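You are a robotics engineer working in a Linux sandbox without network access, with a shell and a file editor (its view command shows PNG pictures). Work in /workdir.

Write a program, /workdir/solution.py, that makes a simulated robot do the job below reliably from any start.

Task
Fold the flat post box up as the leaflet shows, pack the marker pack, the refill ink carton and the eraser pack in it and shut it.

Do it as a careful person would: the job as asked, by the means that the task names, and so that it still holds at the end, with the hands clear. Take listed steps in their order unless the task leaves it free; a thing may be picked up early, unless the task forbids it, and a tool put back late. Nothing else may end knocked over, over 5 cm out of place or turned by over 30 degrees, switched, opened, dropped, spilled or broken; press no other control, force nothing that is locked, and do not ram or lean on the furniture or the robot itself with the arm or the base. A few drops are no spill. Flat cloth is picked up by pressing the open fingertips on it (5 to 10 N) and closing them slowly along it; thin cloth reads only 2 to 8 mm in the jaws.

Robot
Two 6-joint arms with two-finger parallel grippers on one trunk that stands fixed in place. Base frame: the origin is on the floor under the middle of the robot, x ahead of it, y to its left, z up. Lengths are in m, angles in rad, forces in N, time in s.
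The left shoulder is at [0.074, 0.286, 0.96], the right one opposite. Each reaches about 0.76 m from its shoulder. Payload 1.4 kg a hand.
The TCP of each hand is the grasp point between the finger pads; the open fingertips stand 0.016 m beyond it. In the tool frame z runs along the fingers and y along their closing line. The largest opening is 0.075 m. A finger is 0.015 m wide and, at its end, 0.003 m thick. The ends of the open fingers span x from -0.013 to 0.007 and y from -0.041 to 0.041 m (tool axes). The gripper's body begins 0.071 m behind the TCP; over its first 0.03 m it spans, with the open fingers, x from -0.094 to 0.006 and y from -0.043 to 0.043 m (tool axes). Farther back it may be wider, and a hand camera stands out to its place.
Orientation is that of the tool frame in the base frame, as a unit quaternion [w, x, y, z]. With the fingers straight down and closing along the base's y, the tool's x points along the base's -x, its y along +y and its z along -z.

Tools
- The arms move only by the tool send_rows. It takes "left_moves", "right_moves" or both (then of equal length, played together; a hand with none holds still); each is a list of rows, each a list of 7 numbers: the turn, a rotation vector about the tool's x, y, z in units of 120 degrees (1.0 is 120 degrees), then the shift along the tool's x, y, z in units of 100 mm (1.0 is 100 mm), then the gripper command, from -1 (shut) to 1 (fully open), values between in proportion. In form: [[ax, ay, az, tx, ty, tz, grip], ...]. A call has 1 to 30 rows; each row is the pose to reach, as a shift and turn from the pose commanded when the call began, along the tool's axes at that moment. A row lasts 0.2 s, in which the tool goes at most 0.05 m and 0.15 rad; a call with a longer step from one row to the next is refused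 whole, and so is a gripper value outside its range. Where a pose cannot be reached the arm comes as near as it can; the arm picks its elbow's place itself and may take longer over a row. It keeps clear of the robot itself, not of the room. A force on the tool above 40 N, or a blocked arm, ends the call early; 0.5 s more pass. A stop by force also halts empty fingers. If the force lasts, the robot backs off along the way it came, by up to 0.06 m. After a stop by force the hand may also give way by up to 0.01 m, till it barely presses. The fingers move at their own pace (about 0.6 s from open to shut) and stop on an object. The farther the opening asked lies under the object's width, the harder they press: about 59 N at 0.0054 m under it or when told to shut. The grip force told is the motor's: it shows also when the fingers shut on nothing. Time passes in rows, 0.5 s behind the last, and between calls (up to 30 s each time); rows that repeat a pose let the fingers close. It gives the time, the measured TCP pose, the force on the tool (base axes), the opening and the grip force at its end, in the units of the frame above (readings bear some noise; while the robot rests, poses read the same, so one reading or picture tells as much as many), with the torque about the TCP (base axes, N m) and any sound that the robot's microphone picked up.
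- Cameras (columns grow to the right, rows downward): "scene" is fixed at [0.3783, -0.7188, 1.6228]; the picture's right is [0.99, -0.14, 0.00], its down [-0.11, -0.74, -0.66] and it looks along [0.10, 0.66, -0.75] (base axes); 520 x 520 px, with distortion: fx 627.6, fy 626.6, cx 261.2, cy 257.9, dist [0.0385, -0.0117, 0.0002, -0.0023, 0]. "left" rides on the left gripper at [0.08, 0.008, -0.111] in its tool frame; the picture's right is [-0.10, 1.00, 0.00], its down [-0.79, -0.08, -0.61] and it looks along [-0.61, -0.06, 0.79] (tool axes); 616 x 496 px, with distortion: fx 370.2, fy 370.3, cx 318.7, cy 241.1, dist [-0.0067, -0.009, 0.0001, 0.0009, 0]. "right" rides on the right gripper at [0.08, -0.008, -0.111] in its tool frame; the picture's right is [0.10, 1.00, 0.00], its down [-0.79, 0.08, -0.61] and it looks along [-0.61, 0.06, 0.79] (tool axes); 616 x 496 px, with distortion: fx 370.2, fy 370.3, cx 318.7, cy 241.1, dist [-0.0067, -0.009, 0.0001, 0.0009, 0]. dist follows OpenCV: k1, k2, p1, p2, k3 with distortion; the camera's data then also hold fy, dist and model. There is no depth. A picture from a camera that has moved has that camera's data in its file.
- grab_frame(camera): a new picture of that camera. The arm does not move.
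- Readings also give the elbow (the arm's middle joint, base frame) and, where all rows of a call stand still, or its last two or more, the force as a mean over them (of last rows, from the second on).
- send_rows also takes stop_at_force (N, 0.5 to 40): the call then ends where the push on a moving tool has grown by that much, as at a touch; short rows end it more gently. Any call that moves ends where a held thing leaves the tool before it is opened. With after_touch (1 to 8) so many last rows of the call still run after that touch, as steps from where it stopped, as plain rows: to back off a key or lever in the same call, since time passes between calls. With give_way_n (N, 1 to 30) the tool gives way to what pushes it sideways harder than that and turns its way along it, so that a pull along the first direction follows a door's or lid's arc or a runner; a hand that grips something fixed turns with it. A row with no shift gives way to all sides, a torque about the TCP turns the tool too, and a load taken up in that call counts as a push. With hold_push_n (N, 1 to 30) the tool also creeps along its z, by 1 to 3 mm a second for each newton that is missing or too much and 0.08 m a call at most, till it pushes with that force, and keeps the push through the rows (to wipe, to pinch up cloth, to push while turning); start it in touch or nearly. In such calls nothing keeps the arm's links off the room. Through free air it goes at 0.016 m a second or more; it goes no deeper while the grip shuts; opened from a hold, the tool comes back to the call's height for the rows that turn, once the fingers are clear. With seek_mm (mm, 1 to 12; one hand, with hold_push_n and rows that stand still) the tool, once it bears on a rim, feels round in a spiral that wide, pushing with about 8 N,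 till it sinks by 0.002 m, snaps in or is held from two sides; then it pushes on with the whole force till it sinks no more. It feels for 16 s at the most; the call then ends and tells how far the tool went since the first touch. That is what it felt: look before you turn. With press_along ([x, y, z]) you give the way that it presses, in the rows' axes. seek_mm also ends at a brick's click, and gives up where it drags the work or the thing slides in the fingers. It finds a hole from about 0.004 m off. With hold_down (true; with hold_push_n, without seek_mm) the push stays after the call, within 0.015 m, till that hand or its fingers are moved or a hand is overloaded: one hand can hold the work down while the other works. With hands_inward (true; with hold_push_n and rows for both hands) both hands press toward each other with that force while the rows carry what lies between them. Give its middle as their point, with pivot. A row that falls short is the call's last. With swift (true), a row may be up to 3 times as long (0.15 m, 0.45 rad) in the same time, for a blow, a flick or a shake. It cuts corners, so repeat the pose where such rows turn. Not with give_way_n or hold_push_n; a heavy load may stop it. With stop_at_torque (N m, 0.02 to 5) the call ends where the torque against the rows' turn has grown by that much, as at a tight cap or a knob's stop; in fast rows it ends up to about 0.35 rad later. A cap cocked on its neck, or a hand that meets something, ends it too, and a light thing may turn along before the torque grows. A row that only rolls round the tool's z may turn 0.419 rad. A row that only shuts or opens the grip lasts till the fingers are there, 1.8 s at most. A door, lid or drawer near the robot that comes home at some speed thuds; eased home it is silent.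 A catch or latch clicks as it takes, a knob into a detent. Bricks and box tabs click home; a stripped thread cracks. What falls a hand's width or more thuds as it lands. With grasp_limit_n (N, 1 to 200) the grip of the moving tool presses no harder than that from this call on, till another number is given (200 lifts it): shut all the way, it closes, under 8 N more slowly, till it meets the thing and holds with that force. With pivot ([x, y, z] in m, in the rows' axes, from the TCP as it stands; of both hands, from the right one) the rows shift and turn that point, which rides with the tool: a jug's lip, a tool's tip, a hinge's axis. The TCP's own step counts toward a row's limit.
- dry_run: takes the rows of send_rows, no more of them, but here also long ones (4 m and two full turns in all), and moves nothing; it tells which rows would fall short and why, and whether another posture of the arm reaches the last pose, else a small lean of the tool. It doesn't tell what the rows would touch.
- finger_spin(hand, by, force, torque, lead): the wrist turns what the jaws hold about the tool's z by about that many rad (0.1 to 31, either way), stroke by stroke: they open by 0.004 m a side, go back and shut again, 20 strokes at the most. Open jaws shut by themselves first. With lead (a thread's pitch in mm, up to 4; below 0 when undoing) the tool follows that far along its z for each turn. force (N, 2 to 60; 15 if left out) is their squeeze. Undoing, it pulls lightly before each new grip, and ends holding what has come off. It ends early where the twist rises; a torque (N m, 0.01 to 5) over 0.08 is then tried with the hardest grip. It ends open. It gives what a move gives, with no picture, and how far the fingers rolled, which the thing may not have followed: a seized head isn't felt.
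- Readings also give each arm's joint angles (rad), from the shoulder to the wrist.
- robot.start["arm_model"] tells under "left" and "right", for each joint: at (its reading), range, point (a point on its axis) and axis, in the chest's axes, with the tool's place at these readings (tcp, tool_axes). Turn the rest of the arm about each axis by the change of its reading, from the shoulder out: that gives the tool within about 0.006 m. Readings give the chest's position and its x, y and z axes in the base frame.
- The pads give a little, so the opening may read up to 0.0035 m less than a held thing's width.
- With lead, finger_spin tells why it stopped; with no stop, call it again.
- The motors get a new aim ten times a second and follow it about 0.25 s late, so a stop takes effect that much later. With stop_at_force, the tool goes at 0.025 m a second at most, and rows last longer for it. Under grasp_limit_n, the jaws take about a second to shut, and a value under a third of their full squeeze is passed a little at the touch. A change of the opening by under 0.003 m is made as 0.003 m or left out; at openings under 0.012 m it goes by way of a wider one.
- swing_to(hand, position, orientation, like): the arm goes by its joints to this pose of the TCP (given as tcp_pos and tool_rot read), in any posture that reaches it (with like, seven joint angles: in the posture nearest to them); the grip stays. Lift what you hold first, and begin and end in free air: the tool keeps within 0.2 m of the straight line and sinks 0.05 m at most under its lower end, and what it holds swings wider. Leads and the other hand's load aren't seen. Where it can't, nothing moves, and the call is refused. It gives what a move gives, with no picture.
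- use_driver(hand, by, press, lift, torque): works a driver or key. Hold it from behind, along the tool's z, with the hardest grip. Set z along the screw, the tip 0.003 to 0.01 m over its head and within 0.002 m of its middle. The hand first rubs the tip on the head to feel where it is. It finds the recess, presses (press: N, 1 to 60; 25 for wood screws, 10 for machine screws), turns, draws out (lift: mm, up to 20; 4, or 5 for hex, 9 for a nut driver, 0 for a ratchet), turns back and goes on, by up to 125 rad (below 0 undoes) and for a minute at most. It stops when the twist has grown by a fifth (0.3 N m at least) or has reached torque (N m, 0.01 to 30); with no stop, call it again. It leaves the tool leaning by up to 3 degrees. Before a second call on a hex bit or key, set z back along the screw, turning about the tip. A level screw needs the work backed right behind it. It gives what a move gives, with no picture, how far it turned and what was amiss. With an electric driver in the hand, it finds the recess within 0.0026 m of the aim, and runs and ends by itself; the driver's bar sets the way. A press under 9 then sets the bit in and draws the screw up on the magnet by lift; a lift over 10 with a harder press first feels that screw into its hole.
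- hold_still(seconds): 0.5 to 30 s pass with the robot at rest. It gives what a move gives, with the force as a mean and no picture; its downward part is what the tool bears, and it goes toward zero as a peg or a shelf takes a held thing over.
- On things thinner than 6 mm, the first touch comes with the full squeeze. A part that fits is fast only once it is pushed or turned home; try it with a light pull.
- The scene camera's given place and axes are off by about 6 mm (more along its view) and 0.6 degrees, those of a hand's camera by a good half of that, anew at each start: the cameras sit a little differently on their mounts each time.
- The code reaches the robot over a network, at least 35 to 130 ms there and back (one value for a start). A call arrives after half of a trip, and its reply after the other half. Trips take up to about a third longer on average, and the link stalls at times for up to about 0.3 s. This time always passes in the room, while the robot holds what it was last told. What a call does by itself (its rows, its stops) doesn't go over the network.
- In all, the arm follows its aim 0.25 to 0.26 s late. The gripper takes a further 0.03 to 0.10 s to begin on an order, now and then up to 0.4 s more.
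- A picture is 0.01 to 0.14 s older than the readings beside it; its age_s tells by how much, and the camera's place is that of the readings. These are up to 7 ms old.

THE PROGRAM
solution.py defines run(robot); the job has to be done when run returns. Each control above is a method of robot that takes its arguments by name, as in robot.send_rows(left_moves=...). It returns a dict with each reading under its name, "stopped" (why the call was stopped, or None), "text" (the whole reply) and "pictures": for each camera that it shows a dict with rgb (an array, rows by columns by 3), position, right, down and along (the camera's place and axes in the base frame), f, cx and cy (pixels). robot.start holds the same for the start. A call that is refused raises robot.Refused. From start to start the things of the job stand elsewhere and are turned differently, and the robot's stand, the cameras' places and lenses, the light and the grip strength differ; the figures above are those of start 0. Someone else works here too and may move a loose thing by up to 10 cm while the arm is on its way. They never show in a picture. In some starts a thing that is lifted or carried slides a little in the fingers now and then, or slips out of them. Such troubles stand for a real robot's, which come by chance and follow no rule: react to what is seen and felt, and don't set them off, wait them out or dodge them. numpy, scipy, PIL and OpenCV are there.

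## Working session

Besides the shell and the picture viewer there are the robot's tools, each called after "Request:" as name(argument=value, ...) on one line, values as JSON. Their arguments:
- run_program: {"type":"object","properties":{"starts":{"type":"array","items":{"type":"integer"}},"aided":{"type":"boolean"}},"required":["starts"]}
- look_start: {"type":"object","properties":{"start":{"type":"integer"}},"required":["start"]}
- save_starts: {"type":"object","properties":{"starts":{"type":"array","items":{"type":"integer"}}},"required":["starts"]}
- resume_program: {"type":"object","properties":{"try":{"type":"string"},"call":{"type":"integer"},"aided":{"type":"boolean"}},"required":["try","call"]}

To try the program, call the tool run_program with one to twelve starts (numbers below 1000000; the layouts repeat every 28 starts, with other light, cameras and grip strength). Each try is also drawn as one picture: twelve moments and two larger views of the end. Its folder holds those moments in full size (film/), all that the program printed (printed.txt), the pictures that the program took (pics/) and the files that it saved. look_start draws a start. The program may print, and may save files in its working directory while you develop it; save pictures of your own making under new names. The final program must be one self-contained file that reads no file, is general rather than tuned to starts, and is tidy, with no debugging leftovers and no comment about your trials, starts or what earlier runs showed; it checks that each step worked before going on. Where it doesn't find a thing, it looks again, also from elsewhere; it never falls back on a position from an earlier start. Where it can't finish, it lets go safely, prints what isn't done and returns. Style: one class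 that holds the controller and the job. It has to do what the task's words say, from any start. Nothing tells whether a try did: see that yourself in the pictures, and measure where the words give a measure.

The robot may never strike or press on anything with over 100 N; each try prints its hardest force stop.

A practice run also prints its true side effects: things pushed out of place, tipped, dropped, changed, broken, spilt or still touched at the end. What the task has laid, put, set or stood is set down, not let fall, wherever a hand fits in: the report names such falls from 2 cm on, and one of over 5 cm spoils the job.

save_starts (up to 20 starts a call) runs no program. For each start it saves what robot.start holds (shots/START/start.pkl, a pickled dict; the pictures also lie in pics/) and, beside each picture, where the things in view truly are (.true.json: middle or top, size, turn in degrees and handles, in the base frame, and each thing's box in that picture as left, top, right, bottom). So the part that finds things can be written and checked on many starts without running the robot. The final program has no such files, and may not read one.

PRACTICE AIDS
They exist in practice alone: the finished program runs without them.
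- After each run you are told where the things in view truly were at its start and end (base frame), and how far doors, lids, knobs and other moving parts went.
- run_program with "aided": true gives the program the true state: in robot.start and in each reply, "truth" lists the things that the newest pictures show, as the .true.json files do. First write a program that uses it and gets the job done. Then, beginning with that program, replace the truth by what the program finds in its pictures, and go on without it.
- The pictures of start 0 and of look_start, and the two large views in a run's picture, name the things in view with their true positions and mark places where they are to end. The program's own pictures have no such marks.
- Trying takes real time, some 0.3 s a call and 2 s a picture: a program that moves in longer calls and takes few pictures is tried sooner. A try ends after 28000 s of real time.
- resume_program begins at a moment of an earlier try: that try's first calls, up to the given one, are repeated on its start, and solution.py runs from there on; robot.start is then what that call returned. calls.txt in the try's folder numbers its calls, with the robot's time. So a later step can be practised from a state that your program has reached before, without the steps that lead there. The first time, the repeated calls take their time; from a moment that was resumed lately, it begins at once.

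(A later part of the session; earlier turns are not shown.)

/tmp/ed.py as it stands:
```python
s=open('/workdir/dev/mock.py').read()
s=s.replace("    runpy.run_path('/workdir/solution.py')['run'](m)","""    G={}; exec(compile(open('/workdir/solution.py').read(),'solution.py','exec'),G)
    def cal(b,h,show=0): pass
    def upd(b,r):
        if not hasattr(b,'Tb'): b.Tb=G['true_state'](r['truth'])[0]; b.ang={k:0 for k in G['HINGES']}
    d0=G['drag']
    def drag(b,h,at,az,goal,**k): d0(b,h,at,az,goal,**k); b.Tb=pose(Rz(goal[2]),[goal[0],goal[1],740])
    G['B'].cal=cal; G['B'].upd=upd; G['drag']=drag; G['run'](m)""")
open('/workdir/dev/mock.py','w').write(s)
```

View /workdir/runs/114_start88/film.png

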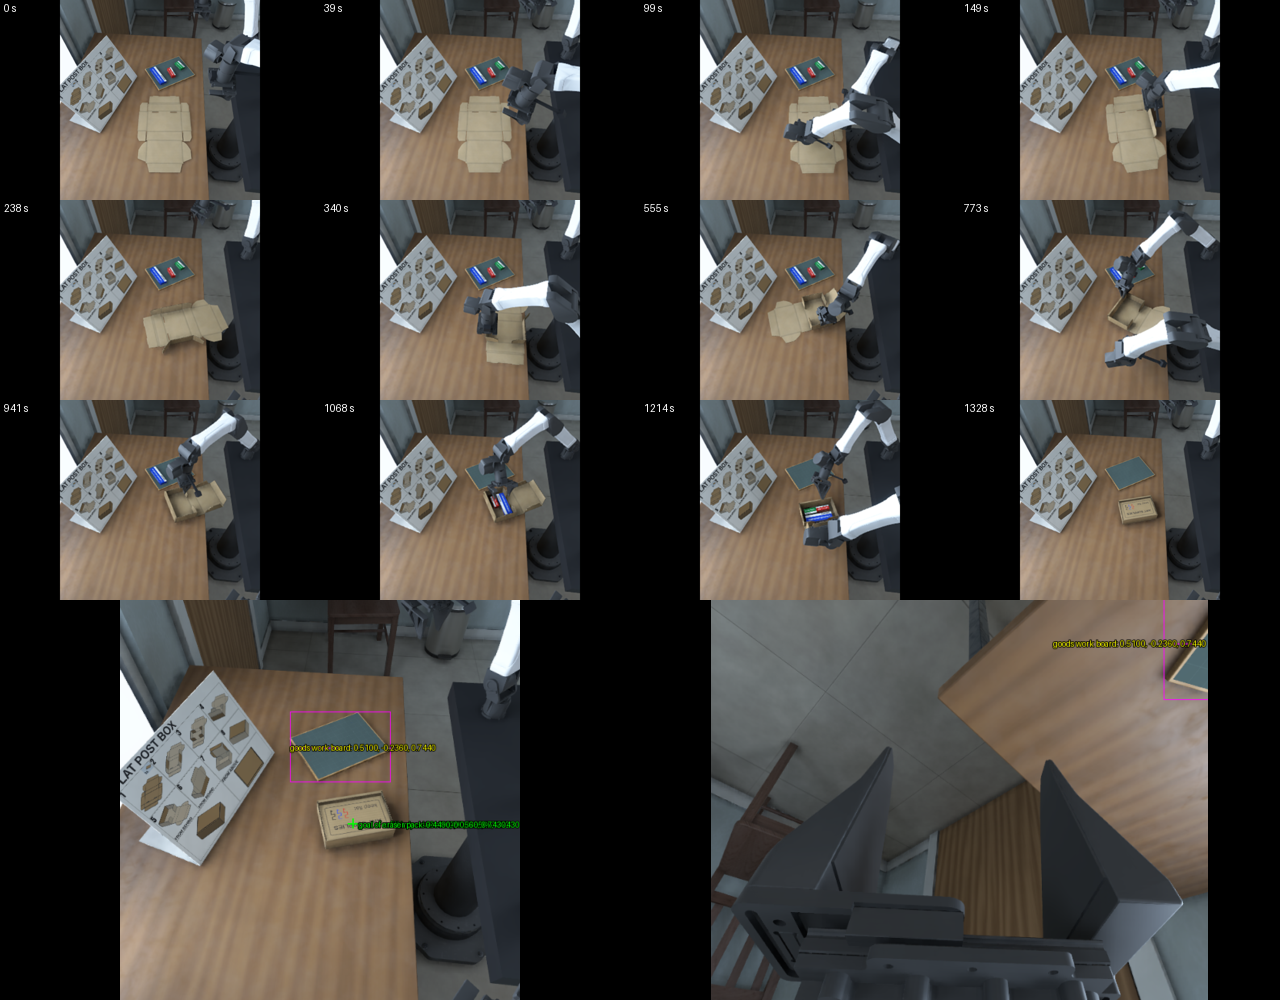

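View /workdir/runs/114_start89/film.png

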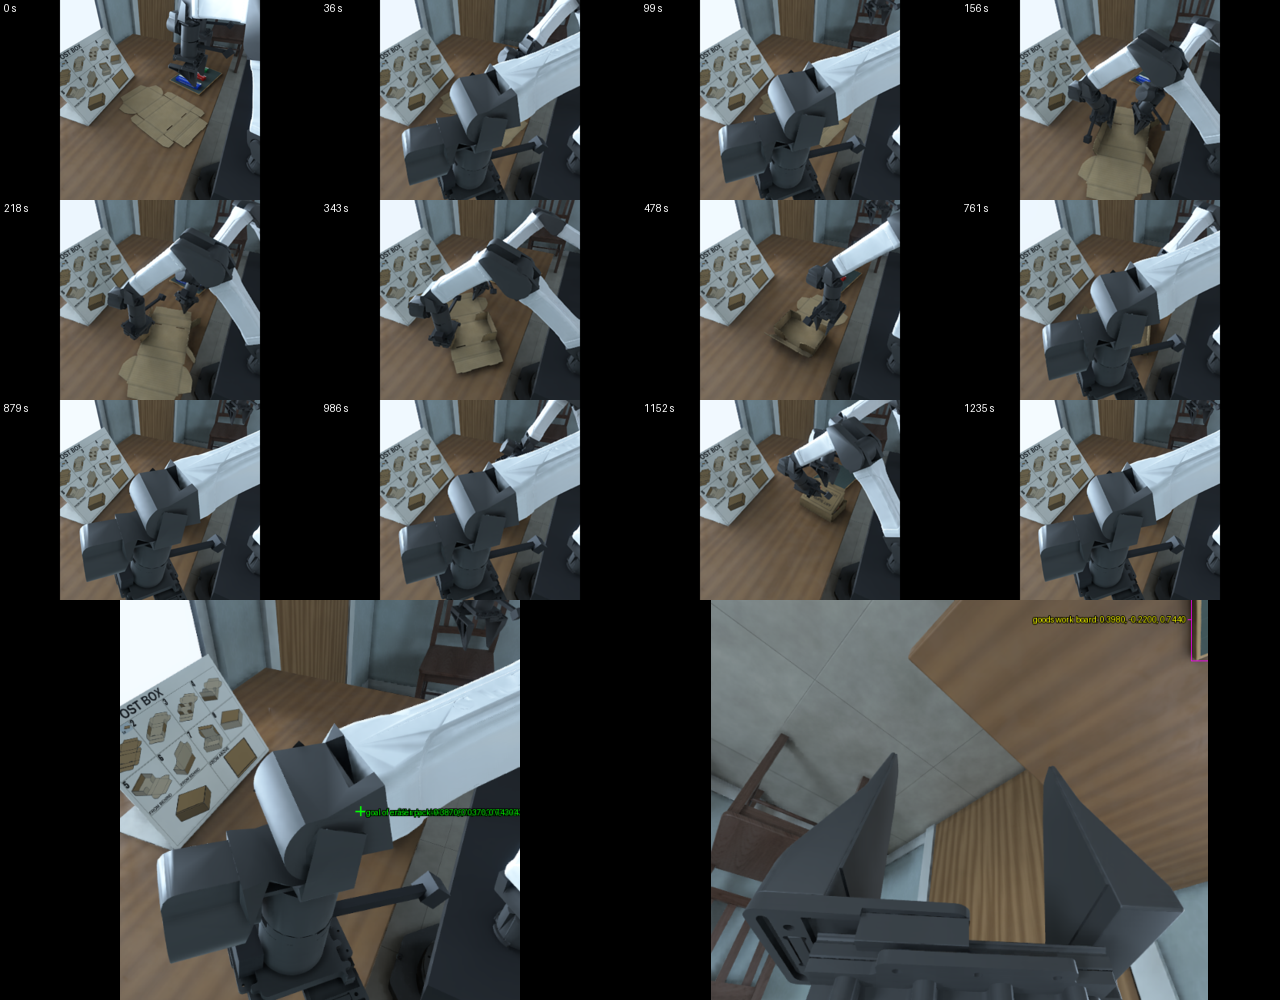

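View /workdir/runs/114_start90/film.png

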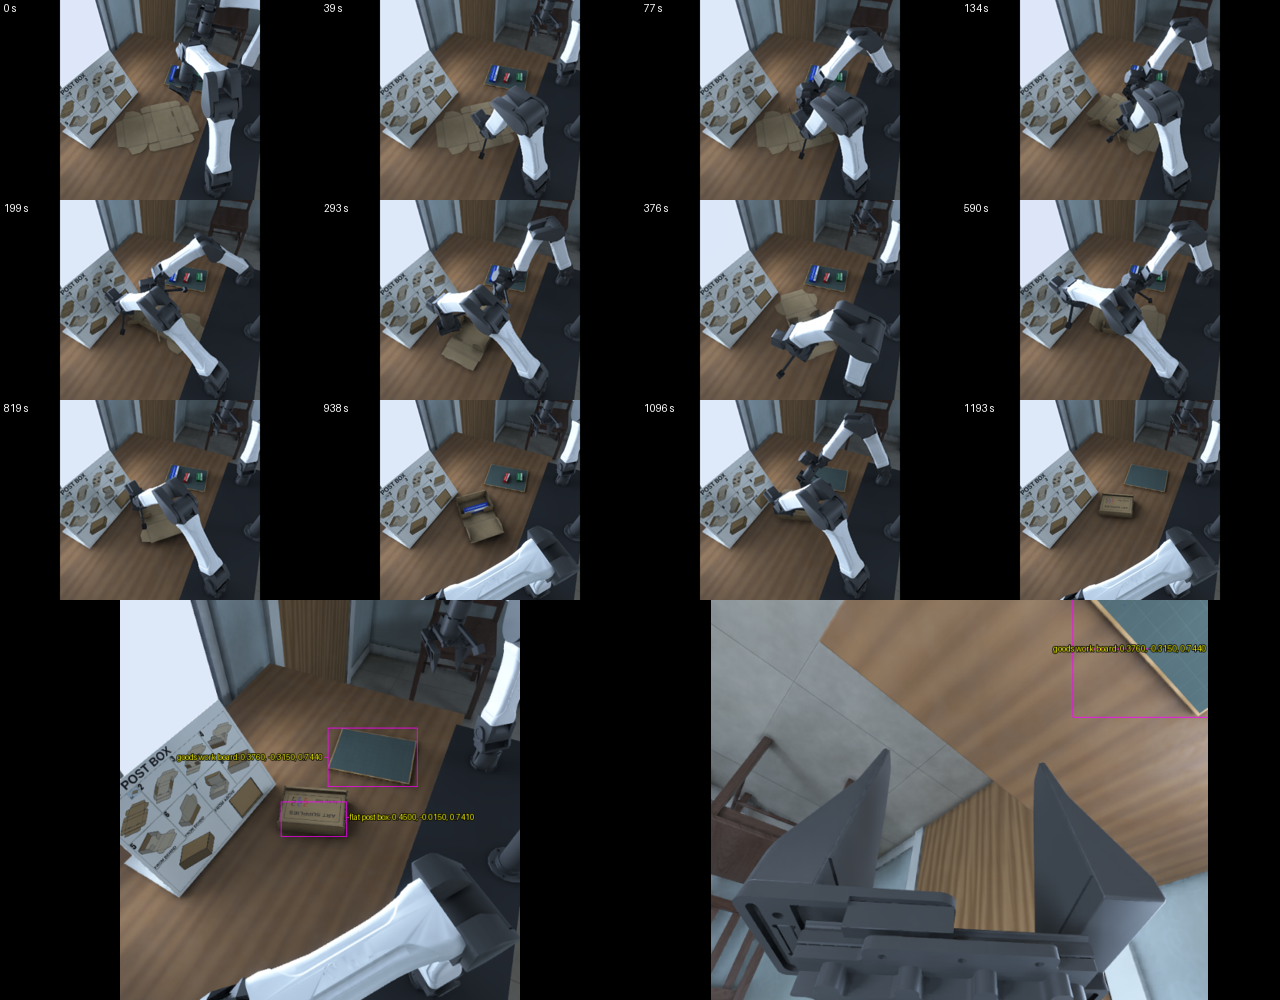

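```bash
cd /workdir; cat src/c_zplan.py; ls runs/106_start36 runs/110_start66 2>/dev/null; find runs -name pics -type d | head; du -sh runs
```

```text
    # ------------------------------------------------------------ choosing how and where

    def ease(self, hand, poses, forces, opening):
        """Room to the joints' limits and to things for tool poses, and the balls of the arm as it
        is and as it is commanded."""
        errors = self.state[ERRORS[hand]]
        poses, offsets = pose(p=(*-errors[6:8], 0)) @ poses, np.radians(errors[:6])
        margin, balls = arm_balls(hand, poses, opening, offsets)
        led_margin, led_balls = margin, balls
        if np.any(forces):
            led_margin, led_balls = arm_balls(hand, led(hand, poses, forces, offsets), opening)
        room = np.minimum(300 * np.minimum(margin, led_margin) - 10, 0.45 * np.minimum(off_body(balls), off_body(led_balls)))
        balls = balls + (*errors[6:8], 0, 0)
        tips = balls[..., [0, len(FINGER_BALLS)], :]
        ground = np.where(tips[..., 2] < TABLE + 20, self.room(tips)[0], np.inf).min(-1)
        room = np.min([room, ground, self.clearance(balls), thrust(hand, poses[..., 3], forces)], 0)
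        return room, np.array([balls, led_balls])

    def leeway(self, way, boxes):
        """How much room an arm has for its strokes, for each pose of the box."""
        room = 720 - np.linalg.norm(from_base(way.hand, boxes @ way.keys[0][0, :, 3]), axis=1)
        if way.holds:
            points = np.einsum("nij,kj->nki", boxes, [(*point, 1) for point in {hold.point for hold in way.holds}])
            room = np.minimum(room, np.minimum(firmness(OTHER[way.hand], points), self.room(points)[0] - 10).max(1))
        for T, force, opening in zip(*way.keys):
            open_ = room > 0
            room[open_] = np.minimum(room[open_], self.ease(way.hand, boxes[open_] @ T, boxes[open_, :3, :3] @ force, opening)[0])
        return room

    def rate(self, way, box):
        """The room that a way has, the balls of the arm along it, and its hardest level push."""
        keys, forces, opening = way.keys
        forces = forces @ box[:3, :3].T
        ease, balls = self.ease(way.hand, box @ keys, forces, opening)
        return ease.min(), balls, forces[np.hypot(*forces.T[:2]).argmax()] * [1, 1, 0]

    def sequel(self, way, box):
        """The best of a way's sequels, and the room that it has."""
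        T, effort = sum(way.strokes.values(), [])[-1]
        first = self.ease(way.hand, box @ T, box[:3, :3] @ effort[1:4], effort[0])[1]
        rooms = []
        for sequel in way.sequels:
            ease, balls, _ = self.rate(sequel, box)
            rooms.append(min(ease, 40, *gap(balls, first[:, None]).min(1) - ARMS_APART))
        best = np.argmax([room - sequel.cost * (room > 20) for room, sequel in zip(rooms, way.sequels)])
        return way.sequels[best], rooms[best]

    def best_way(self, ways, place, spare=8):
        """The cheapest of the ways that can be done at that place, and a hold for the other hand.
        A hand that holds the blank already keeps its hold."""
        box, rated = on_table(*place), []
        for way in ways:
            if not self.hold or (way.hand != self.helper and self.hold.point in [hold.point for hold in way.holds]):
                ease, balls, push = self.rate(way, box)
                if ease > spare:
                    rated.append((way.cost - min(ease, 50) / 50, len(rated), way, balls.reshape(2, -1, 4), COUNTER * push))
        standing = self.box_balls(box)
        standing = standing[standing[:, 2] > TABLE + 10]
        for _, _, way, balls, push in sorted(rated):
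            if not way.holds:
                return way, None
            holds = [self.hold] if self.hold else way.holds
            poses = box @ np.array([[pose(hold.R, hold.point + z * UP - TIP * hold.R[:, 2]) for z in (0, 70)] for hold in holds])
            ease, helper = self.ease(OTHER[way.hand], poses, np.array([(-UP * hold.force - push, 0 * UP) for hold in holds]), 0)
            leeway = np.min([ease.min(1), self.room(poses[:, 0, :3, 3])[0] - 10, firmness(OTHER[way.hand], poses[:, 0, :3, 3]),
                             gap(helper[0, :, 0], standing) + [0.3 * spare + 2 * hold.point[2] for hold in holds],
                             [hold.room for hold in holds]], 0)
            fit = leeway > spare
            apart = (gap(helper[:, fit, 0], balls[:, None]).T - ARMS_APART).min(1)
            leeway[fit] = np.minimum(leeway[fit], np.where(apart > 5, apart, -9))
            i = np.argmax(np.minimum(leeway, 45) - 40 * poses[:, 0, 2, 2] * (leeway > spare))
            if leeway[i] > spare and (not way.sequels or self.sequel(way, box)[1] > spare):
                return way, holds[i]
        return None, None

    def footing(self, boxes):
        """How far the box stays from the things on the table, and its base from the table's edge."""
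        points = self.box_balls(np.eye(4))
        edge, low, _ = self.room(np.einsum("nij,kj->nki", boxes, points))
        return np.minimum(low.min(1), edge[:, (np.abs(points[:, :2]) < [64, 94]).all(1)].min(1) + 10)

    def handles(self):
        """The ways to take hold of the box to slide it; only a grip on a wall can turn it too."""
        sides = [s for which, s in SIDE.items() if self.angle(which + " side") > 70 and self.chain("lid").sum() < 75]
        grips = grip_holds([(0, 91.5 * s, 25) for s in sides], 0)
        grips += grip_holds([(-58, 0, 28)], 0, 90) * (self.clicks >= 2)
        holds = {"wall": grips, "base": press_holds([(30, 0)], 8)[::7] * (len(sides) < 2 and self.clicks < 2)}
        return [way_of(name, hand, holding(hold), 3 * hold.R[2, 2] + 2 * (name == "base"))
                for hand, name in product(SIDE, holds) for hold in holds[name]]

    def relocate(self, ways, later, away=False):
        """Moves the box to a place where one of the ways can be done, and the later ones too if
        possible, or else to a place from which it gets there with another grip. Returns the room to ask for there."""
        steps = np.indices(2 * MOST_STEPS + 1).reshape(3, -1).T - MOST_STEPS
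        here, places = self.state[PLACE], self.state[PLACE] + steps * STEP
        boxes, handles = on_table(*places.T), self.handles()
        footing, grips = self.footing(boxes), np.zeros((len(steps), len(handles)), "i1")
        worst = footing[len(steps) // 2] - 4
        for i, handle in enumerate(handles):
            free = (footing > min(worst, 4)) & ((handle.name == "wall") | (steps[:, 2] == 0))
            grips[free, i] = np.clip(self.leeway(handle, boxes[free]), 0, np.clip(footing[free] + 12, 12, 50))

        def room_from(start):
            """The room that each handle has on the straight way to each place."""
            cells = np.rint(np.linspace(start + 0 * steps, steps, 12)).astype(int) + MOST_STEPS
            return grips[np.ravel_multi_index(cells.T, 2 * MOST_STEPS + 1)].min(1)

        def passable(stop, goal, least):
            """Whether the box keeps clear of things on its way by that stop; it may begin nearer to them."""
            path = np.vstack([np.linspace(here, places[stop], 24), np.linspace(places[stop], places[goal], 24)])
            needed = np.minimum(worst + np.abs((path - here) / STEP).max(1) * 2, least)
            return (self.footing(on_table(*path.T)) > needed).all()

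        steps, places, boxes, footing = [values[(footing > 4) & grips.any(1)] for values in (steps, places, boxes, footing)]
        room = room_from(0)
        direct = room.max(1)
        leeways = [np.array([self.leeway(way, boxes) for way in options]) for options in [ways, *later]]
        for spare, least in ((16, 12), (8, 9), (3, 6), (0, 3)):
            cost = np.linalg.norm(steps, axis=1) / 16 - np.interp(footing, (8, 16, 40), (-1.5, 0.4, 1)) + (direct < 12)
            cost += 3 * away * (np.abs(steps).max(1) < 3) + np.where(footing > least, 0, np.inf)
            for i, (options, leeway) in enumerate(zip([ways, *later], leeways)):
                costs = np.array([[way.cost] for way in options]) + 2 - np.minimum(leeway, 50) / 25
                cost += np.where(leeway > spare, costs, 2.5 if i else np.inf).min(0) * 0.7 ** i
            for _ in range(min(150, np.isfinite(cost).sum())):
                best = cost.argmin()
                via = np.minimum(direct, room_from(steps[best]).max(1))
                via *= (np.abs(steps - steps[best]) <= MOST_STEPS).all(1)
                length = np.linalg.norm([steps, steps - steps[best]], axis=-1).sum(0)
                stops = [stop for stop in (best, *np.argsort(length - np.minimum(via, 32) + 99 * (via < 12))[:12])
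                         if via[stop] >= 12 and passable(stop, best, least)]
                if stops and self.best_way(ways, places[best], spare)[0]:
                    rooms = room[stops[0]]
                    handle = handles[np.argmax(np.where(rooms >= 12, rooms / 25 - [h.cost for h in handles], -9))]
                    self.log("carry to", places[stops[0]].round(), handle.hand, spare, _, places[best].round() if stops[0] != best else "")
                    if steps[stops[0]].any():
                        self.carry(handle, np.linspace(here, places[stops[0]], 12))
                    return min(spare / 2, spare - 3)
                cost += 0.5 * (np.abs(steps - steps[best]).max(1) < 3)
                cost[best] = np.inf
        raise RuntimeError("found no place where the arms reach the " + ways[0].name)

    def carry(self, way, places):
        """Slides the box through these places."""
        hand, strokes = way.hand, way.strokes
        self.park(OTHER[hand])
        if not self.approach(hand, strokes):
            return self.refind()
        T, effort = strokes["hold"][-1]
        T = pose(p=3 * UP * (effort[3] == 0)) @ T
        slide = [(inv(self.box) @ on_table(*place) @ T, effort) for place in places[1:]]
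        self.move({hand: [*strokes["hold"], (T, effort), *slide]}, 18)
        self.insist(hand, 2, 30, LEVEL)
        self.expect_place(6 - effort[3], places[-1])
        self.move({hand: strokes["release"]}, 18)
        if not self.look(hand):
            self.refind()

    def approach(self, hand, strokes, height=HOVER, blind=False, guesses=()):
        """Hovers over the start of the strokes and looks. Returns whether the hand got there and
        the box is where it was."""
        hover, place = shifted(next(iter(strokes.values()))[0], UP * height), self.state[PLACE].copy()
        seen = self.travel(hand, hover) and (self.look(hand, *guesses) or blind)
        if not seen or np.abs(self.state[PLACE] - place).max() > 30:
            return False
        arrived = self.move({hand: [hover]}, step=6)
        self.settle(hand)
        return arrived

    def prepare(self, ways, later=()):
        """Moves the box if it must, sets the helping hand on it and hovers with the working one."""
        sure, spare = False, 8
        for _ in range(12):
            way, hold = self.best_way(ways, self.state[PLACE], spare)
            if self.hold and not way:
                self.hands_off()
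                continue
            if not way:
                spare = self.relocate(ways, later)
                continue
            self.log("way", way.name, way.hand, next(iter(way.strokes.values()))[0][0][:3, 2], *([np.array(hold.point[:2]), hold.R[:, 2]] if hold and not self.hold else []))
            if not self.hold:
                self.park(way.hand if hold else OTHER[way.hand])
            if hold and not self.hold and self.approach(OTHER[way.hand], holding(hold), 65, sure):
                self.helper, self.hold = OTHER[way.hand], hold
                if not self.move({self.helper: holding(hold)["hold"]}, PACE["hold"]):
                    self.let_go()
                    spare += 12
                    continue
                self.expect_place()
            if hold is self.hold and self.approach(way.hand, way.strokes, blind=sure):
                return way
            self.refind()
            sure, spare = True, spare + 8 * sure
        raise RuntimeError("could not bring the box within reach")

    # ------------------------------------------------------------ working on the box

    def fingertips(self, hand):
        return apply(self.tool(hand), TIP * UP)

    def work(self, hand, path, step=12.0):
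        """Moves one hand while the other, if it holds the blank, leans against its push."""
        paths = {hand: path}
        if self.hold:
            T = inv(self.box) @ self.true_pose(self.helper, self.joints[self.helper])
            paths[self.helper] = [(T, aim(T[:3, :3], UP, self.hold.shut, -UP * self.hold.force - push[1:4] * [COUNTER, COUNTER, 0])[1])
                                  for _, push in path]
        return self.move(paths, step)

    def bend(self, hand, path, most=75.0, axes=1, step=8, last=2):
        """Follows a path against a stiff crease. Returns whether there was no stop."""
        return all(self.work(hand, [point], step) and self.insist(hand, last if point is path[-1] else 2 * point[1][1:].any(), most, axes)
                   for point in path)

    def bearing_down(self, hand, waypoint, gain):
        """An arm that pushes away from its shoulder tends to rise, and one that pushes toward it to dig in."""
        T, effort = waypoint
        out = unit((T[:3, 3] - apply(inv(self.box), (60, 300 * SIDE[hand], 0)))[:2])
        push = gain * effort[1:3]
        return T, np.r_[effort[0], push, effort[3] - 0.48 * push @ out, gain * effort[4:]]

    def perform(self, hand, strokes):
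        """Runs the strokes from the hover and leaves the hand in free air. Returns whether all went well."""
        through, gain = self.move({hand: [shifted(next(iter(strokes.values()))[0], 6 * UP)]}), 1.0
        for key, path in strokes.items():
            if key in ("push", "rock", "prise"):
                path = [self.bearing_down(hand, waypoint, gain) for waypoint in path]
            through = through and (self.bend(hand, path, last=4) if key == "bend" else self.work(hand, path, PACE.get(key, 12)))
            # The jaws' motor bears half of a push on one finger, and tells it without the friction of the arm.
            felt = 2 * self.reading[hand + "_grip_force"]
            checks = {"grip": self.opening(hand) > 0.8, "push": felt > 1.2, "rock": felt > 1.2, "press": felt < 20,
                      "prise": "bend" not in strokes or self.fingertips(hand)[2] < 70}
            through = through and checks.get(key, True)
            self.tell(key, hand, cam=hand)
            if not through:
                self.retreat(hand)
                break
            if key == "push":
                gain = np.clip(PRISE / felt, 0.78, 1.15)
        self.settle(hand)
        return through

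    def retreat(self, hand, rise=60):
        """Stops pushing, lets go and rises from wherever the hand is."""
        here = self.tool(hand), self.effort[hand]
        self.work(hand, [shifted(here, UP * height, max(self.opening(hand), 30)) for height in (1, 2, 4, rise)])

    def let_go(self):
        """Takes the helping hand off the blank."""
        if self.hold:
            path = holding(self.hold)["release"]
            self.move({self.helper: path}, 14, self.true_pose(self.helper, self.joints[self.helper]) @ inv(path[0][0]))
            self.vigour[self.helper], self.helper, self.hold = 1.0, None, None
            self.expect_place()

    def hands_off(self):
        """The hands leave in the reverse order of their coming, so that neither is in the other's way."""
        if self.hold:
            self.park(OTHER[self.helper])
            self.let_go()

    def repeat(self, names, ways_for, act, done):
        """Works on these things till each is done. Each further try prefers another way and is judged
        more leniently, and after three tries the box is moved."""
        tried, last = {name: [] for name in names}, None
        while pending := [name for name, ways in tried.items()
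                       if not done(name, 2 * max(len(ways) - 1, 0)) or name in self.limp and len(ways) < 3]:
            if max(len(tried[name]) for name in pending) >= 9:
                raise RuntimeError("failed with the " + " and the ".join(pending))
            options = [[way._replace(cost=way.cost + tried[name].count(i) / 2) for i, way in enumerate(ways_for(name))]
                       for name in pending]
            if last in pending and len(tried[last]) % 3 == 0:
                self.hands_off()
                self.relocate(options[pending.index(last)], (), away=True)
            way = self.prepare(sum(options, []), options if len(pending) > 1 else ())
            last = way.name
            tried[last] += [i for ways in options for i, option in enumerate(ways) if option is way]
            self.log(self.n, "==", way.name)
            act(way)
        self.guesses = ()

    def beyond(self, least, hinge=None):
        return lambda name, slack: self.angle(hinge or name) > least - slack

    def chain(self, name):
        """The angles of the hinges that carry a panel."""
        return self.state[FOLDS][CARRIED[NAMES.index(name)]]

    def fold(self, way, hinges, *outcomes):
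        """Does a step and looks which outcome it had, if any; the first one is the wanted one."""
        through = self.perform(way.hand, way.strokes)
        self.inspect(way.hand, hinges[-1], *(dict(zip(hinges, angles)) for angles in (*outcomes, ())[::1 if through else -1]))
        if through:
            self.limp.discard(way.name)
        else:
            self.hands_off()
runs/106_start36:
calls.txt
film.png
log.txt
printed.txt
solution.py

runs/110_start66:
calls.txt
film.png
printed.txt
solution.py
runs/105_start32/pics
1.5G	runs
```

```bash
cd /workdir; cat dev/mk.sh; echo -----; cat dev/x.py; echo -----; cat dev/y.py; echo -----; cat dev/tail.py; echo ----; cat dev/ed.py; echo ----; cat dev/mockall.sh; echo ----; sed -n 425,470p runs/113_start76/calls.txt | cut -c1-220
```

```text
cd /workdir; cat src/*.py dev/dbg.py dev/$1 dev/tail.py > solution.py
-----
def run(robot):
    b=begin(robot)
    if b.n: Dev.survey=lambda s:0
    b.run()
-----
def run(robot):
    b=begin(robot)
    b.packed.discard('eraser pack'); b.quiet=False
    calls=[]; real=Dev.is_shut
    def once(s):
        calls.append(1); r=real(s); s.log('is_shut',r); return r and len(calls)>1
    Dev.is_shut=once
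    for k in ('survey','fold_walls','check_ears'): setattr(Dev,k,lambda s:0)
    b.run()
-----

_run=run
def run(robot):
    try: _run(robot)
    except Exception as e:
        with open('log.txt','a') as f: print('CRASH',repr(e)[:300],[(t.name,t.lineno) for t in traceback.extract_tb(e.__traceback__)][-5:],file=f)
----
def sub(f,*pairs):
    f='/workdir/'+f; s=open(f).read()
    for a,b in zip(pairs[::2],pairs[1::2]):
        assert a in s,(f,a); s=s.replace(a,b)
    open(f,'w').write(s)
def put(f,text):
    """replaces (or appends) the functions/methods defined in text"""
    import re
    f='/workdir/'+f; s=open(f).read(); text=text.strip('\n')+'\n'; ind=re.match(' *',text).group()
    for part in re.split(r'(?m)^(?=%sdef )'%ind,text)[1:]:
        name=re.match(r' *def (\w+)',part).group(1); part=part.rstrip('\n')+'\n'; gap='\n' if ind else '\n\n'
        m=re.search(r'(?m)^%sdef %s\(.*\n(?:\n*%s .*\n)*'%(ind,name,ind),s)
        s=s[:m.start()]+part+s[m.end():] if m else s.rstrip('\n')+'\n'+gap+part+gap
    open(f,'w').write(s)
def drop(f,*names):
    import re
    f='/workdir/'+f; s=open(f).read()
    for name in names:
        m=re.search(r'(?m)^( *)def %s\(.*\n(?:\n*\1 .*\n)*\n*'%name,s); s=s[:m.start()]+s[m.end():]
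    open(f,'w').write(s)
----
cd /workdir; cp solution.py /tmp/mocksol.py; export OMP_NUM_THREADS=1 OPENBLAS_NUM_THREADS=1
echo ${@:-$(seq 0 27)} | tr ' ' '\n' | xargs -P2 -I{} sh -c 'python dev/mock.py {} > /tmp/mock/{}.out 2>&1'
for n in ${@:-$(seq 0 27)}; do echo -n "$n: c$(grep -c carry /tmp/mock/$n/log.txt) $(grep -E 'Stopped|CRASH|Error' /tmp/mock/$n.out | cut -c1-250 | sed 's/Not done.*//') $(grep -c 'at limit' /tmp/mock/$n.out | sed 's/^0$//')| "; done
----
425 1129.6 s grab_frame
426 1136.3 s send_rows
427 1137.5 s send_rows
428 1138.3 s send_rows
429 1144.8 s send_rows
430 1147.3 s send_rows
431 1148.1 s send_rows
432 1154.5 s send_rows
433 1158.5 s send_rows
434 1158.8 s grab_frame
435 1164.2 s send_rows
436 1164.2 s grab_frame
437 1165.2 s send_rows
438 1170.8 s send_rows
439 1173.3 s send_rows
440 1173.4 s grab_frame
441 1177.3 s send_rows
442 1183.3 s send_rows
443 1183.3 s grab_frame
444 1184.3 s send_rows
445 1186.7 s send_rows
446 1186.8 s grab_frame
447 1191.5 s send_rows
448 1191.5 s grab_frame
449 1195.8 s send_rows
450 1195.9 s grab_frame
451 1199.2 s send_rows
452 1199.2 s grab_frame
453 1205.3 s send_rows
454 1206.3 s send_rows
455 1207.1 s send_rows
456 1211.9 s send_rows
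457 1213.9 s send_rows
458 1214.0 s grab_frame
459 1215.0 s send_rows
460 1219.1 s send_rows
461 1223.3 s send_rows
462 1224.1 s send_rows
463 1229.9 s send_rows
464 1230.0 s grab_frame
465 1234.8 s send_rows
466 1234.8 s grab_frame
467 1236.7 s send_rows
468 1236.8 s grab_frame
469 1241.5 s send_rows
470 1241.6 s grab_frame
```

```bash
cd /workdir; cat src/b_control.py; cat dev/lib.py; cat dev/pics.py
```

```text
# Parts of the estimated state. Each arm has six joint offsets, a shift of its base (2), a shift
# of its tool (3) and the sag of its wrist; the scene camera has a shift and a turn.
PLACE, FOLDS = slice(0, 3), slice(3, 17)
ERRORS = {"scene": slice(17, 23), "left": slice(23, 35), "right": slice(35, 47)}
# Places to which the box may be moved, as steps in x, y and heading from where it lies.
STEP, MOST_STEPS = np.array([25, 25, 12]), np.array([12, 16, 16])
ARMS_APART = np.array([-3, 8])  # least gap between the arms as they are and as they are commanded
# How far a detour takes the first joint, the middle ones and the last toward their parked angles.
DETOURS = [(0, 0, 0), (0, 1, 0), (0.4, 0, 0), (0.3, 0.5, 0), (0.5, 0.5, 1), (1, 0, 0)]
VERTICAL, LEVEL = np.array([(0, 0, 1, 0, 0, 0), (1, 1, 0, 0, 0, 0)])
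MATCH = 0.4  # the box counts as seen if this share of its edges is found
ARM_DOUBT = [0.7, 1, 1, 3, 3, 3, 7, 5, 1.5, 1.5, 1.5, 1]


class BoxPacker:
    """The controller and the job."""

    def __init__(self, robot):
        self.robot, self.reading = robot, robot.start
        self.state = np.zeros(47)
        self.state[[ERRORS[hand].stop - 1 for hand in SIDE]] = 1.8
        self.doubt = np.diag(np.r_[[8, 8, 2], [0.3] * 14, [7] * 3, [0.7] * 3, ARM_DOUBT * 2] ** 2)
        self.sent, self.joints, self.effort, self.lag, self.extra, self.settled = ({} for _ in range(6))
        for hand in SIDE:
            self.effort[hand] = np.r_[OPEN, np.zeros(6)]
            self.rebase(hand)
            self.settled[hand] = 4
        self.mount = {h: inv(self.sent[h]) @ told_pose(robot.start["pictures"][h]) for h in SIDE}
        self.mount_error = {hand: np.zeros(3) for hand in SIDE}
        self.mount_shifts = {hand: [] for hand in SIDE}
        self.ground = np.full((*MAP_SIZE, 3), 500.0)
        self.tray, self.goods, self.packed, self.missed = None, {}, set(), set()
        self.picture, self.guesses = None, ()
        self.limp = set(WINGS)  # creases to be worked on whatever they look like
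        self.helper, self.hold, self.load, self.clicks = None, None, (), 0
        self.vigour = dict.fromkeys(SIDE, 1.0)  # share of the wanted force that an arm is led by

    # ------------------------------------------------------------ what is known

    @property
    def box(self):
        return on_table(*self.state[PLACE])

    def angle(self, hinge):
        return self.state[FOLDS][HINGES.index(hinge)]

    def panel(self, name):
        return panel_poses(self.state[FOLDS])[NAMES.index(name)]

    def forget(self, index, value, spread):
        self.doubt[index], self.doubt[:, index] = 0, 0
        self.state[index], self.doubt[index, index] = value, spread ** 2

    def expect(self, hinge, angle=None, spread=15.0):
        """Notes what an action should have done to a hinge."""
        self.forget(FOLDS.start + HINGES.index(hinge), self.angle(hinge) if angle is None else angle,
                    spread)

    def expect_folds(self, spread, **angles):
        """An angle may come with a spread of its own."""
        for hinge, angle in angles.items():
            self.expect(hinge, *np.r_[angle, spread][:2])

    def expect_place(self, spread=8.0, place=None):
        """Notes that the box may have moved."""
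        for i, value in enumerate(self.state[PLACE].copy() if place is None else place):
            self.forget(i, value, spread if i < 2 else spread / 2.5)

    def read_joints(self, hand):
        return np.delete(self.reading[hand + "_joint angles"], 2)

    def opening(self, hand):
        return self.reading[hand + "_gripper_width"] * 1000

    def joint_error(self, hand, q, errors):
        T, J = forward(hand, q)
        weight = np.r_[-UP, np.cross(T[:3, :3] @ [-30, 0, -110], -UP)] @ J / 400
        return np.radians(errors[:6] + errors[11] * weight * [0, 0, 0, 1, 1, 0])

    def true_pose(self, hand, q, errors=None):
        """Where the tool really is when the motors read q."""
        errors = self.state[ERRORS[hand]] if errors is None else errors
        T = forward(hand, q + self.joint_error(hand, q, errors))[0]
        return pose(p=(*errors[6:8], 0)) @ T @ pose(p=errors[8:11])

    def motor_angles(self, hand, T):
        errors = self.state[ERRORS[hand]]
        q = solve(hand, pose(p=(*-errors[6:8], 0)) @ T @ pose(p=-errors[8:11]))[0]
        return q - self.joint_error(hand, q, errors)

    def tool(self, hand):
        """Measured pose of the tool in the box frame."""
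        return inv(self.box) @ self.true_pose(hand, self.read_joints(hand))

    # ------------------------------------------------------------ moving

    def rebase(self, hand):
        """The robot has taken the pose at which it stopped for its command."""
        self.joints[hand], self.lag[hand], self.extra[hand] = self.read_joints(hand), np.zeros(6), np.zeros(6)
        self.sent[hand], self.settled[hand] = forward(hand, self.joints[hand])[0], 0
        self.effort[hand] = np.r_[self.effort[hand][0], np.zeros(6)]

    def settle(self, hand):
        """Learns from where a free arm has come to rest what its command and its friction are."""
        q, lead = self.read_joints(hand), self.lag[hand] * DEAD_BAND - DROOP
        self.settled[hand] = 1 if np.abs(q - self.joints[hand]).max() > 0.05 else self.settled[hand] + 1
        self.sent[hand] = blend(self.sent[hand], forward(hand, q + lead)[0], 1 / min(self.settled[hand], 4))
        self.lag[hand] = np.clip((solve(hand, self.sent[hand])[0] + DROOP - q) / DEAD_BAND, -1, 1)
        self.joints[hand], self.extra[hand] = q, np.zeros(6)

    def send(self, steps):
        """One call of rows, from lists of (commanded pose, joint angles, effort)."""
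        rows = {}
        for hand, plan in steps.items():
            changes = [(inv(self.sent[hand]) @ T, effort[0]) for T, _, effort in plan]
            rows[hand + "_moves"] = [np.r_[turn_of(T) / 120, T[:3, 3] / 100, np.clip(2 * opening / OPEN - 1, -1, 1)].tolist()
                                     for T, opening in changes]
        try:
            self.reading = self.robot.send_rows(**rows)
        except self.robot.Refused as refusal:
            self.log("REFUSED", str(refusal)[:150])
            for hand in steps:
                self.joints[hand] = self.read_joints(hand)
            return False
        self.clicks += str(self.reading.get("heard")).count("click")
        short = re.search(r"out of reach\D*(\d+)", self.reading["text"])
        for hand in SIDE:
            if self.reading["stopped"] and not short:
                self.rebase(hand)
            elif hand in steps and (not short or int(short[1]) > 1):
                self.sent[hand], self.joints[hand], self.effort[hand] = steps[hand][int(short[1]) - 2 if short else -1]
        return not (short or self.reading["stopped"])

    def limit_grip(self, hand, force=200):
        row = [0] * 6 + [min(2 * self.effort[hand][0] / OPEN - 1, 1)]
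        self.reading = self.robot.send_rows(**{hand + "_moves": [row]}, grasp_limit_n=force)

    def play(self, tracks, tries=4):
        """Sends lists of (joint angles, effort), leading the soft joints by what friction and the
        wanted force take. Returns whether the robot got through them."""
        steps, origins = {hand: [] for hand in tracks}, []
        for i in range(min(map(len, tracks.values()))):
            goals, parts = {}, 1
            for hand, track in tracks.items():
                q, effort = track[i]
                self.lag[hand] = np.clip(self.lag[hand] + (q - self.joints[hand]) / 0.004, -1, 1)
                lead = self.lag[hand] * DEAD_BAND - DROOP
                lead += self.vigour[hand] * effort[1:] @ forward(hand, q)[1] / STIFFNESS
                lead += self.extra[hand] * min(np.linalg.norm(effort[1:4]) / 3.5, 1)
                self.joints[hand], self.effort[hand] = q, effort
                before = steps[hand][-1][0] if steps[hand] else self.sent[hand]
                goals[hand] = before, forward(hand, np.clip(q + lead, LOWEST, HIGHEST))[0]
                change = inv(before) @ goals[hand][1]
                parts = max(parts, np.linalg.norm(change[:3, 3]) / 48, np.linalg.norm(turn_of(change)) / 8.3)
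            origins += [i] * int(np.ceil(parts))
            for hand, (before, goal) in goals.items():
                steps[hand] += [(blend(before, goal, f), self.joints[hand], self.effort[hand])
                                for f in np.linspace(0, 1, int(np.ceil(parts)) + 1)[1:]]
        for i in range(0, len(origins), 30):
            if not self.send({hand: plan[i:i + 30] for hand, plan in steps.items()}):
                # It goes on if a panel gave way between the fingers or the holding hand was blocked. A holding
                # hand that would have to be led into the robot's body presses less.
                row = re.search(rf"row (\d+) (.*left the tool|.{self.helper} hand.*blocked)", self.reading["text"])
                short = re.search(rf"{self.helper} hand out of reach\D*(\d+).*robot's body", self.reading["text"])
                if short and self.vigour[self.helper] > 0.6:
                    row, self.vigour[self.helper] = short, 0.85 * self.vigour[self.helper]
                return bool(row and tries) and self.play(
                    {hand: track[origins[i + int(row[1]) - 1]:] for hand, track in tracks.items()}, tries - 1)
        return True

    def move(self, paths, step=12.0, frame=None):
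        """Takes hands through waypoints in straight lines; the frame is the box's unless given."""
        frame = self.box if frame is None else frame
        now = {hand: (self.true_pose(hand, self.joints[hand]), self.effort[hand]) for hand in paths}
        tracks = {hand: [] for hand in paths}
        for i in range(max(map(len, paths.values()))):
            goals, parts = {}, 1
            for hand, path in paths.items():
                T, effort = path[min(i, len(path) - 1)]
                goals[hand] = frame @ T, np.r_[effort[0], (effort[1:].reshape(2, 3) @ frame[:3, :3].T).ravel()]
                change, more = inv(now[hand][0]) @ goals[hand][0], goals[hand][1] - now[hand][1]
                parts = max(parts, np.linalg.norm(change[:3, 3]) / step, np.linalg.norm(more[1:4]) * 3 / step,
                            np.linalg.norm(turn_of(change)) / min(6, step / 2), abs(more[0]) / 20)
            for hand, (T, effort) in goals.items():
                start, before = now[hand]
                tracks[hand] += [(self.motor_angles(hand, blend(start, T, f)), before + (effort - before) * f)
                                 for f in np.linspace(0, 1, int(np.ceil(parts)) + 1)[1:]]
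            now = goals
        return self.play(tracks)

    def insist(self, hand, times=1, most=75.0, axes=1):
        """Leads an arm that pushes and is held back by as much more as it lacks on these axes, up to a limit."""
        q = self.joints[hand]
        J = forward(hand, q)[1]
        for _ in range(times):
            lack = axes * (J @ (q - self.read_joints(hand)))
            if np.linalg.norm(lack[:3]) < 3:
                break
            extra = self.extra[hand] + np.linalg.solve(J, lack)
            self.extra[hand] = extra * min(1, most / np.linalg.norm(J[:3] @ extra))
            if not self.play({hand: [(q, self.effort[hand])]}):
                return False
        return True

    def room(self, points):
        """Distances from the table's front edge, from anything on it or the robot's stand, and from tall things."""
        cell = np.clip((points[..., :2] - MAP_CORNER) / CELL + 0.5, 0, np.array(MAP_SIZE) - 1).astype(int)
        return np.moveaxis(self.ground[cell[..., 0], cell[..., 1]], -1, 0)

    def clearance(self, balls):
        """Distance from the table and what stands about."""
        radius, height = balls[..., 3], balls[..., 2] - TABLE
        _, low, tall = self.room(balls)
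        table = height + np.where(np.arange(radius.shape[-1]) < 2 * len(FINGER_BALLS), 100, 10)
        return (np.min([table, tall + height / 5, np.hypot(low, np.maximum(height - 25, 0))], 0) - radius).min(-1)

    def box_balls(self, box):
        rows = EDGES[::4]
        poses = box @ panel_poses(self.state[FOLDS])[rows[:, 0].astype(int)]
        return np.einsum("nij,nj->ni", poses, np.c_[rows[:, 1:3], np.ones((len(rows), 2))])

    def raised(self, hand, T, height):
        """The pose at that height, pointing outward as far as the wrist needs it."""
        axis = np.cross(unit(np.r_[from_base(hand, T[:, 3]), 0]), UP)
        poses = np.array([pose(rot(axis, tilt) @ T[:3, :3], (*T[:2, 3], height)) for tilt in range(0, 70, 10)])
        return poses[np.argmax(np.minimum(solve(hand, poses)[1], min(0.15, solve(hand, T)[1])))]

    def route(self, hand, goal, opening):
        """Poses that lead to the goal, and by how much they come nearer to things than they should."""
        start, other = self.true_pose(hand, self.joints[hand]), OTHER[hand]
        shift = np.r_[self.state[ERRORS[hand]][6:8], 0, 0]
        other_arm = np.vstack([arm_balls(other, self.true_pose(other, self.joints[other]), self.effort[other][0])[1],
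                               arm_balls(other, self.sent[other], self.effort[other][0])[1] + shift + (0, 0, 0, 8)])
        box, best = self.box_balls(self.box), (None, np.inf)
        for detour, height in product(DETOURS, (0, 90, 140, 200, 270)):
            ends = [start, goal]
            if height:
                ends = [self.raised(hand, T, max(T[2, 3], TABLE + height)) for T in ends]
            stops = [solve(hand, T)[0] for T in ends]
            if any(detour):
                stops[1:1] = [q + (PARKED - q) * np.repeat(detour, (1, 4, 1)) for q in stops]
            poses = [blend(start, ends[0], f) for f in np.linspace(0, 1, int(ends[0][2, 3] - start[2, 3] + 69) // 35)]
            for a, b in zip(stops, stops[1:]):
                poses += [forward(hand, q)[0] for q in np.linspace(a, b, int(np.abs(b - a).max() / 0.1) + 2)[1:]]
            poses += [blend(ends[1], goal, f) for f in np.linspace(0, 1, int(ends[1][2, 3] - goal[2, 3]) // 35 + 2)[1:]]
            margin, balls = arm_balls(hand, np.array(poses), opening)
            room = np.array([self.clearance(balls), off_body(balls - shift), gap(balls, other_arm) - 10,
                             gap(balls, box), margin * 300 + 15])
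            lack = (np.minimum(room[:, [0, -1]].min(1), 15)[:, None] - room).max()
            if lack < best[1]:
                best = poses, lack
            if lack < 1:
                break
        return best

    def travel(self, hand, waypoint, frame=None):
        """Goes to a waypoint through free air. Returns whether the hand got there."""
        goal, opening = (self.box if frame is None else frame) @ waypoint[0], waypoint[1][0]
        before = self.effort[hand][0]
        poses, lack = self.route(hand, goal, max(opening, before))
        if (lack > 5 and not self.hold and frame is not None
                and self.route(OTHER[hand], forward(OTHER[hand], PARKED)[0], OPEN)[1] < 5):
            self.park(OTHER[hand])
            poses, lack = self.route(hand, goal, max(opening, before))
        if lack > 15:
            self.log("NO WAY", hand, round(lack))
            return False
        poses[-1:] = [blend(poses[-2], goal, f) for f in (0.55, 0.85, 1)]
        arrived = self.play({hand: [(self.motor_angles(hand, T), np.r_[opening if i else before, np.zeros(6)])
                                    for i, T in enumerate(poses[1:])]})
        self.settle(hand)
        return arrived

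    def park(self, hand):
        if np.abs(self.joints[hand] - PARKED).max() > 0.15:
            self.travel(hand, (forward(hand, PARKED)[0], [OPEN]), np.eye(4))

    def set_jaws(self, hand, *openings):
        self.play({hand: [(self.joints[hand], np.r_[opening, self.effort[hand][1:]]) for opening in np.repeat(openings, 2)]})

"""offline helpers: loads src/*.py and dbg.py"""
import glob,pickle,sys,os,json,time
for _f in sorted(glob.glob('/workdir/src/*.py')): pass
exec(''.join(open(f).read() for f in sorted(glob.glob('/workdir/src/*.py'))))
exec(open('/workdir/dev/dbg.py').read())
class Still:
    def __init__(s,n): s.start=pickle.load(open(f'/workdir/shots/{n%28}/start.pkl','rb'))
def overlay(b,p,scale=1):
    im=p['rgb'].copy(); C=b.camera_pose(p); m=b.unhidden(p,C); im[m==0]//=2; im=cv2.resize(im,None,fx=scale,fy=scale,interpolation=cv2.INTER_CUBIC)
    for x in project(p,C,visible_cuts(b.box@panel_poses(b.state[FOLDS]),C[:3,3])[0]):
        x=((x+.5)*scale-1).round().astype(int)
        if 0<=x[0]<im.shape[1]-1 and 0<=x[1]<im.shape[0]-1: im[x[1]:x[1]+2,x[0]:x[0]+2]=(255,0,255)
    return im
def tile(ims,n=2,size=(616,496)):
    ims=[cv2.resize(i,size,interpolation=cv2.INTER_AREA) for i in ims]; n=min(n,len(ims))
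    while len(ims)%n: ims.append(ims[0]*0)
    cv2.imwrite('/workdir/v/a.png',np.vstack([np.hstack(ims[i:i+n]) for i in range(0,len(ims),n)])[...,::-1])
if os.path.exists('/workdir/v/a.png'): os.remove('/workdir/v/a.png')
def state(run,n=9999):
    x=[x for x in loadall(sorted(glob.glob('/workdir/runs/%s*/state.pkl'%run))[-1]) if x['vars']['n']<=n][-1]
    b=BoxPacker.__new__(BoxPacker); b.__dict__.update(x['vars']); b.log=print; b.__dict__.setdefault('vigour',dict.fromkeys(SIDE,1.0)); return b
"""pics.py RUN_startN n n ... : tiles the program's pictures into v/a.png"""
import sys,glob,cv2,numpy as np
d='/workdir/runs/'+sys.argv[1]; F=sorted(glob.glob(d+'/pics/*.png')); ims=[]
sel=[]
for a in sys.argv[2:]:
    if a[0]=='-': sel.append(F[int(a)])
    elif ':' in a: lo,hi=map(int,a.split(':')); sel+=[f for f in F if lo<=int(f.split('/')[-1][:3].rstrip('_'))<=hi]
    else: sel+=[f for f in F if f.split('/')[-1].startswith('%03d_'%int(a))]
n=2 if len(sel)<=4 else 3 if len(sel)<=9 else 4; size={2:(616,496),3:(462,372),4:(370,298)}[n]
for f in sel:
    i=cv2.resize(cv2.imread(f),size,interpolation=cv2.INTER_AREA); cv2.putText(i,f.split('/')[-1][:-4],(4,18),0,.6,(0,255,255),2); ims.append(i)
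n=min(n,len(ims))
while len(ims)%n: ims.append(ims[0]*0)
cv2.imwrite('/workdir/v/a.png',np.vstack([np.hstack(ims[i:i+n]) for i in range(0,len(ims),n)]))
```

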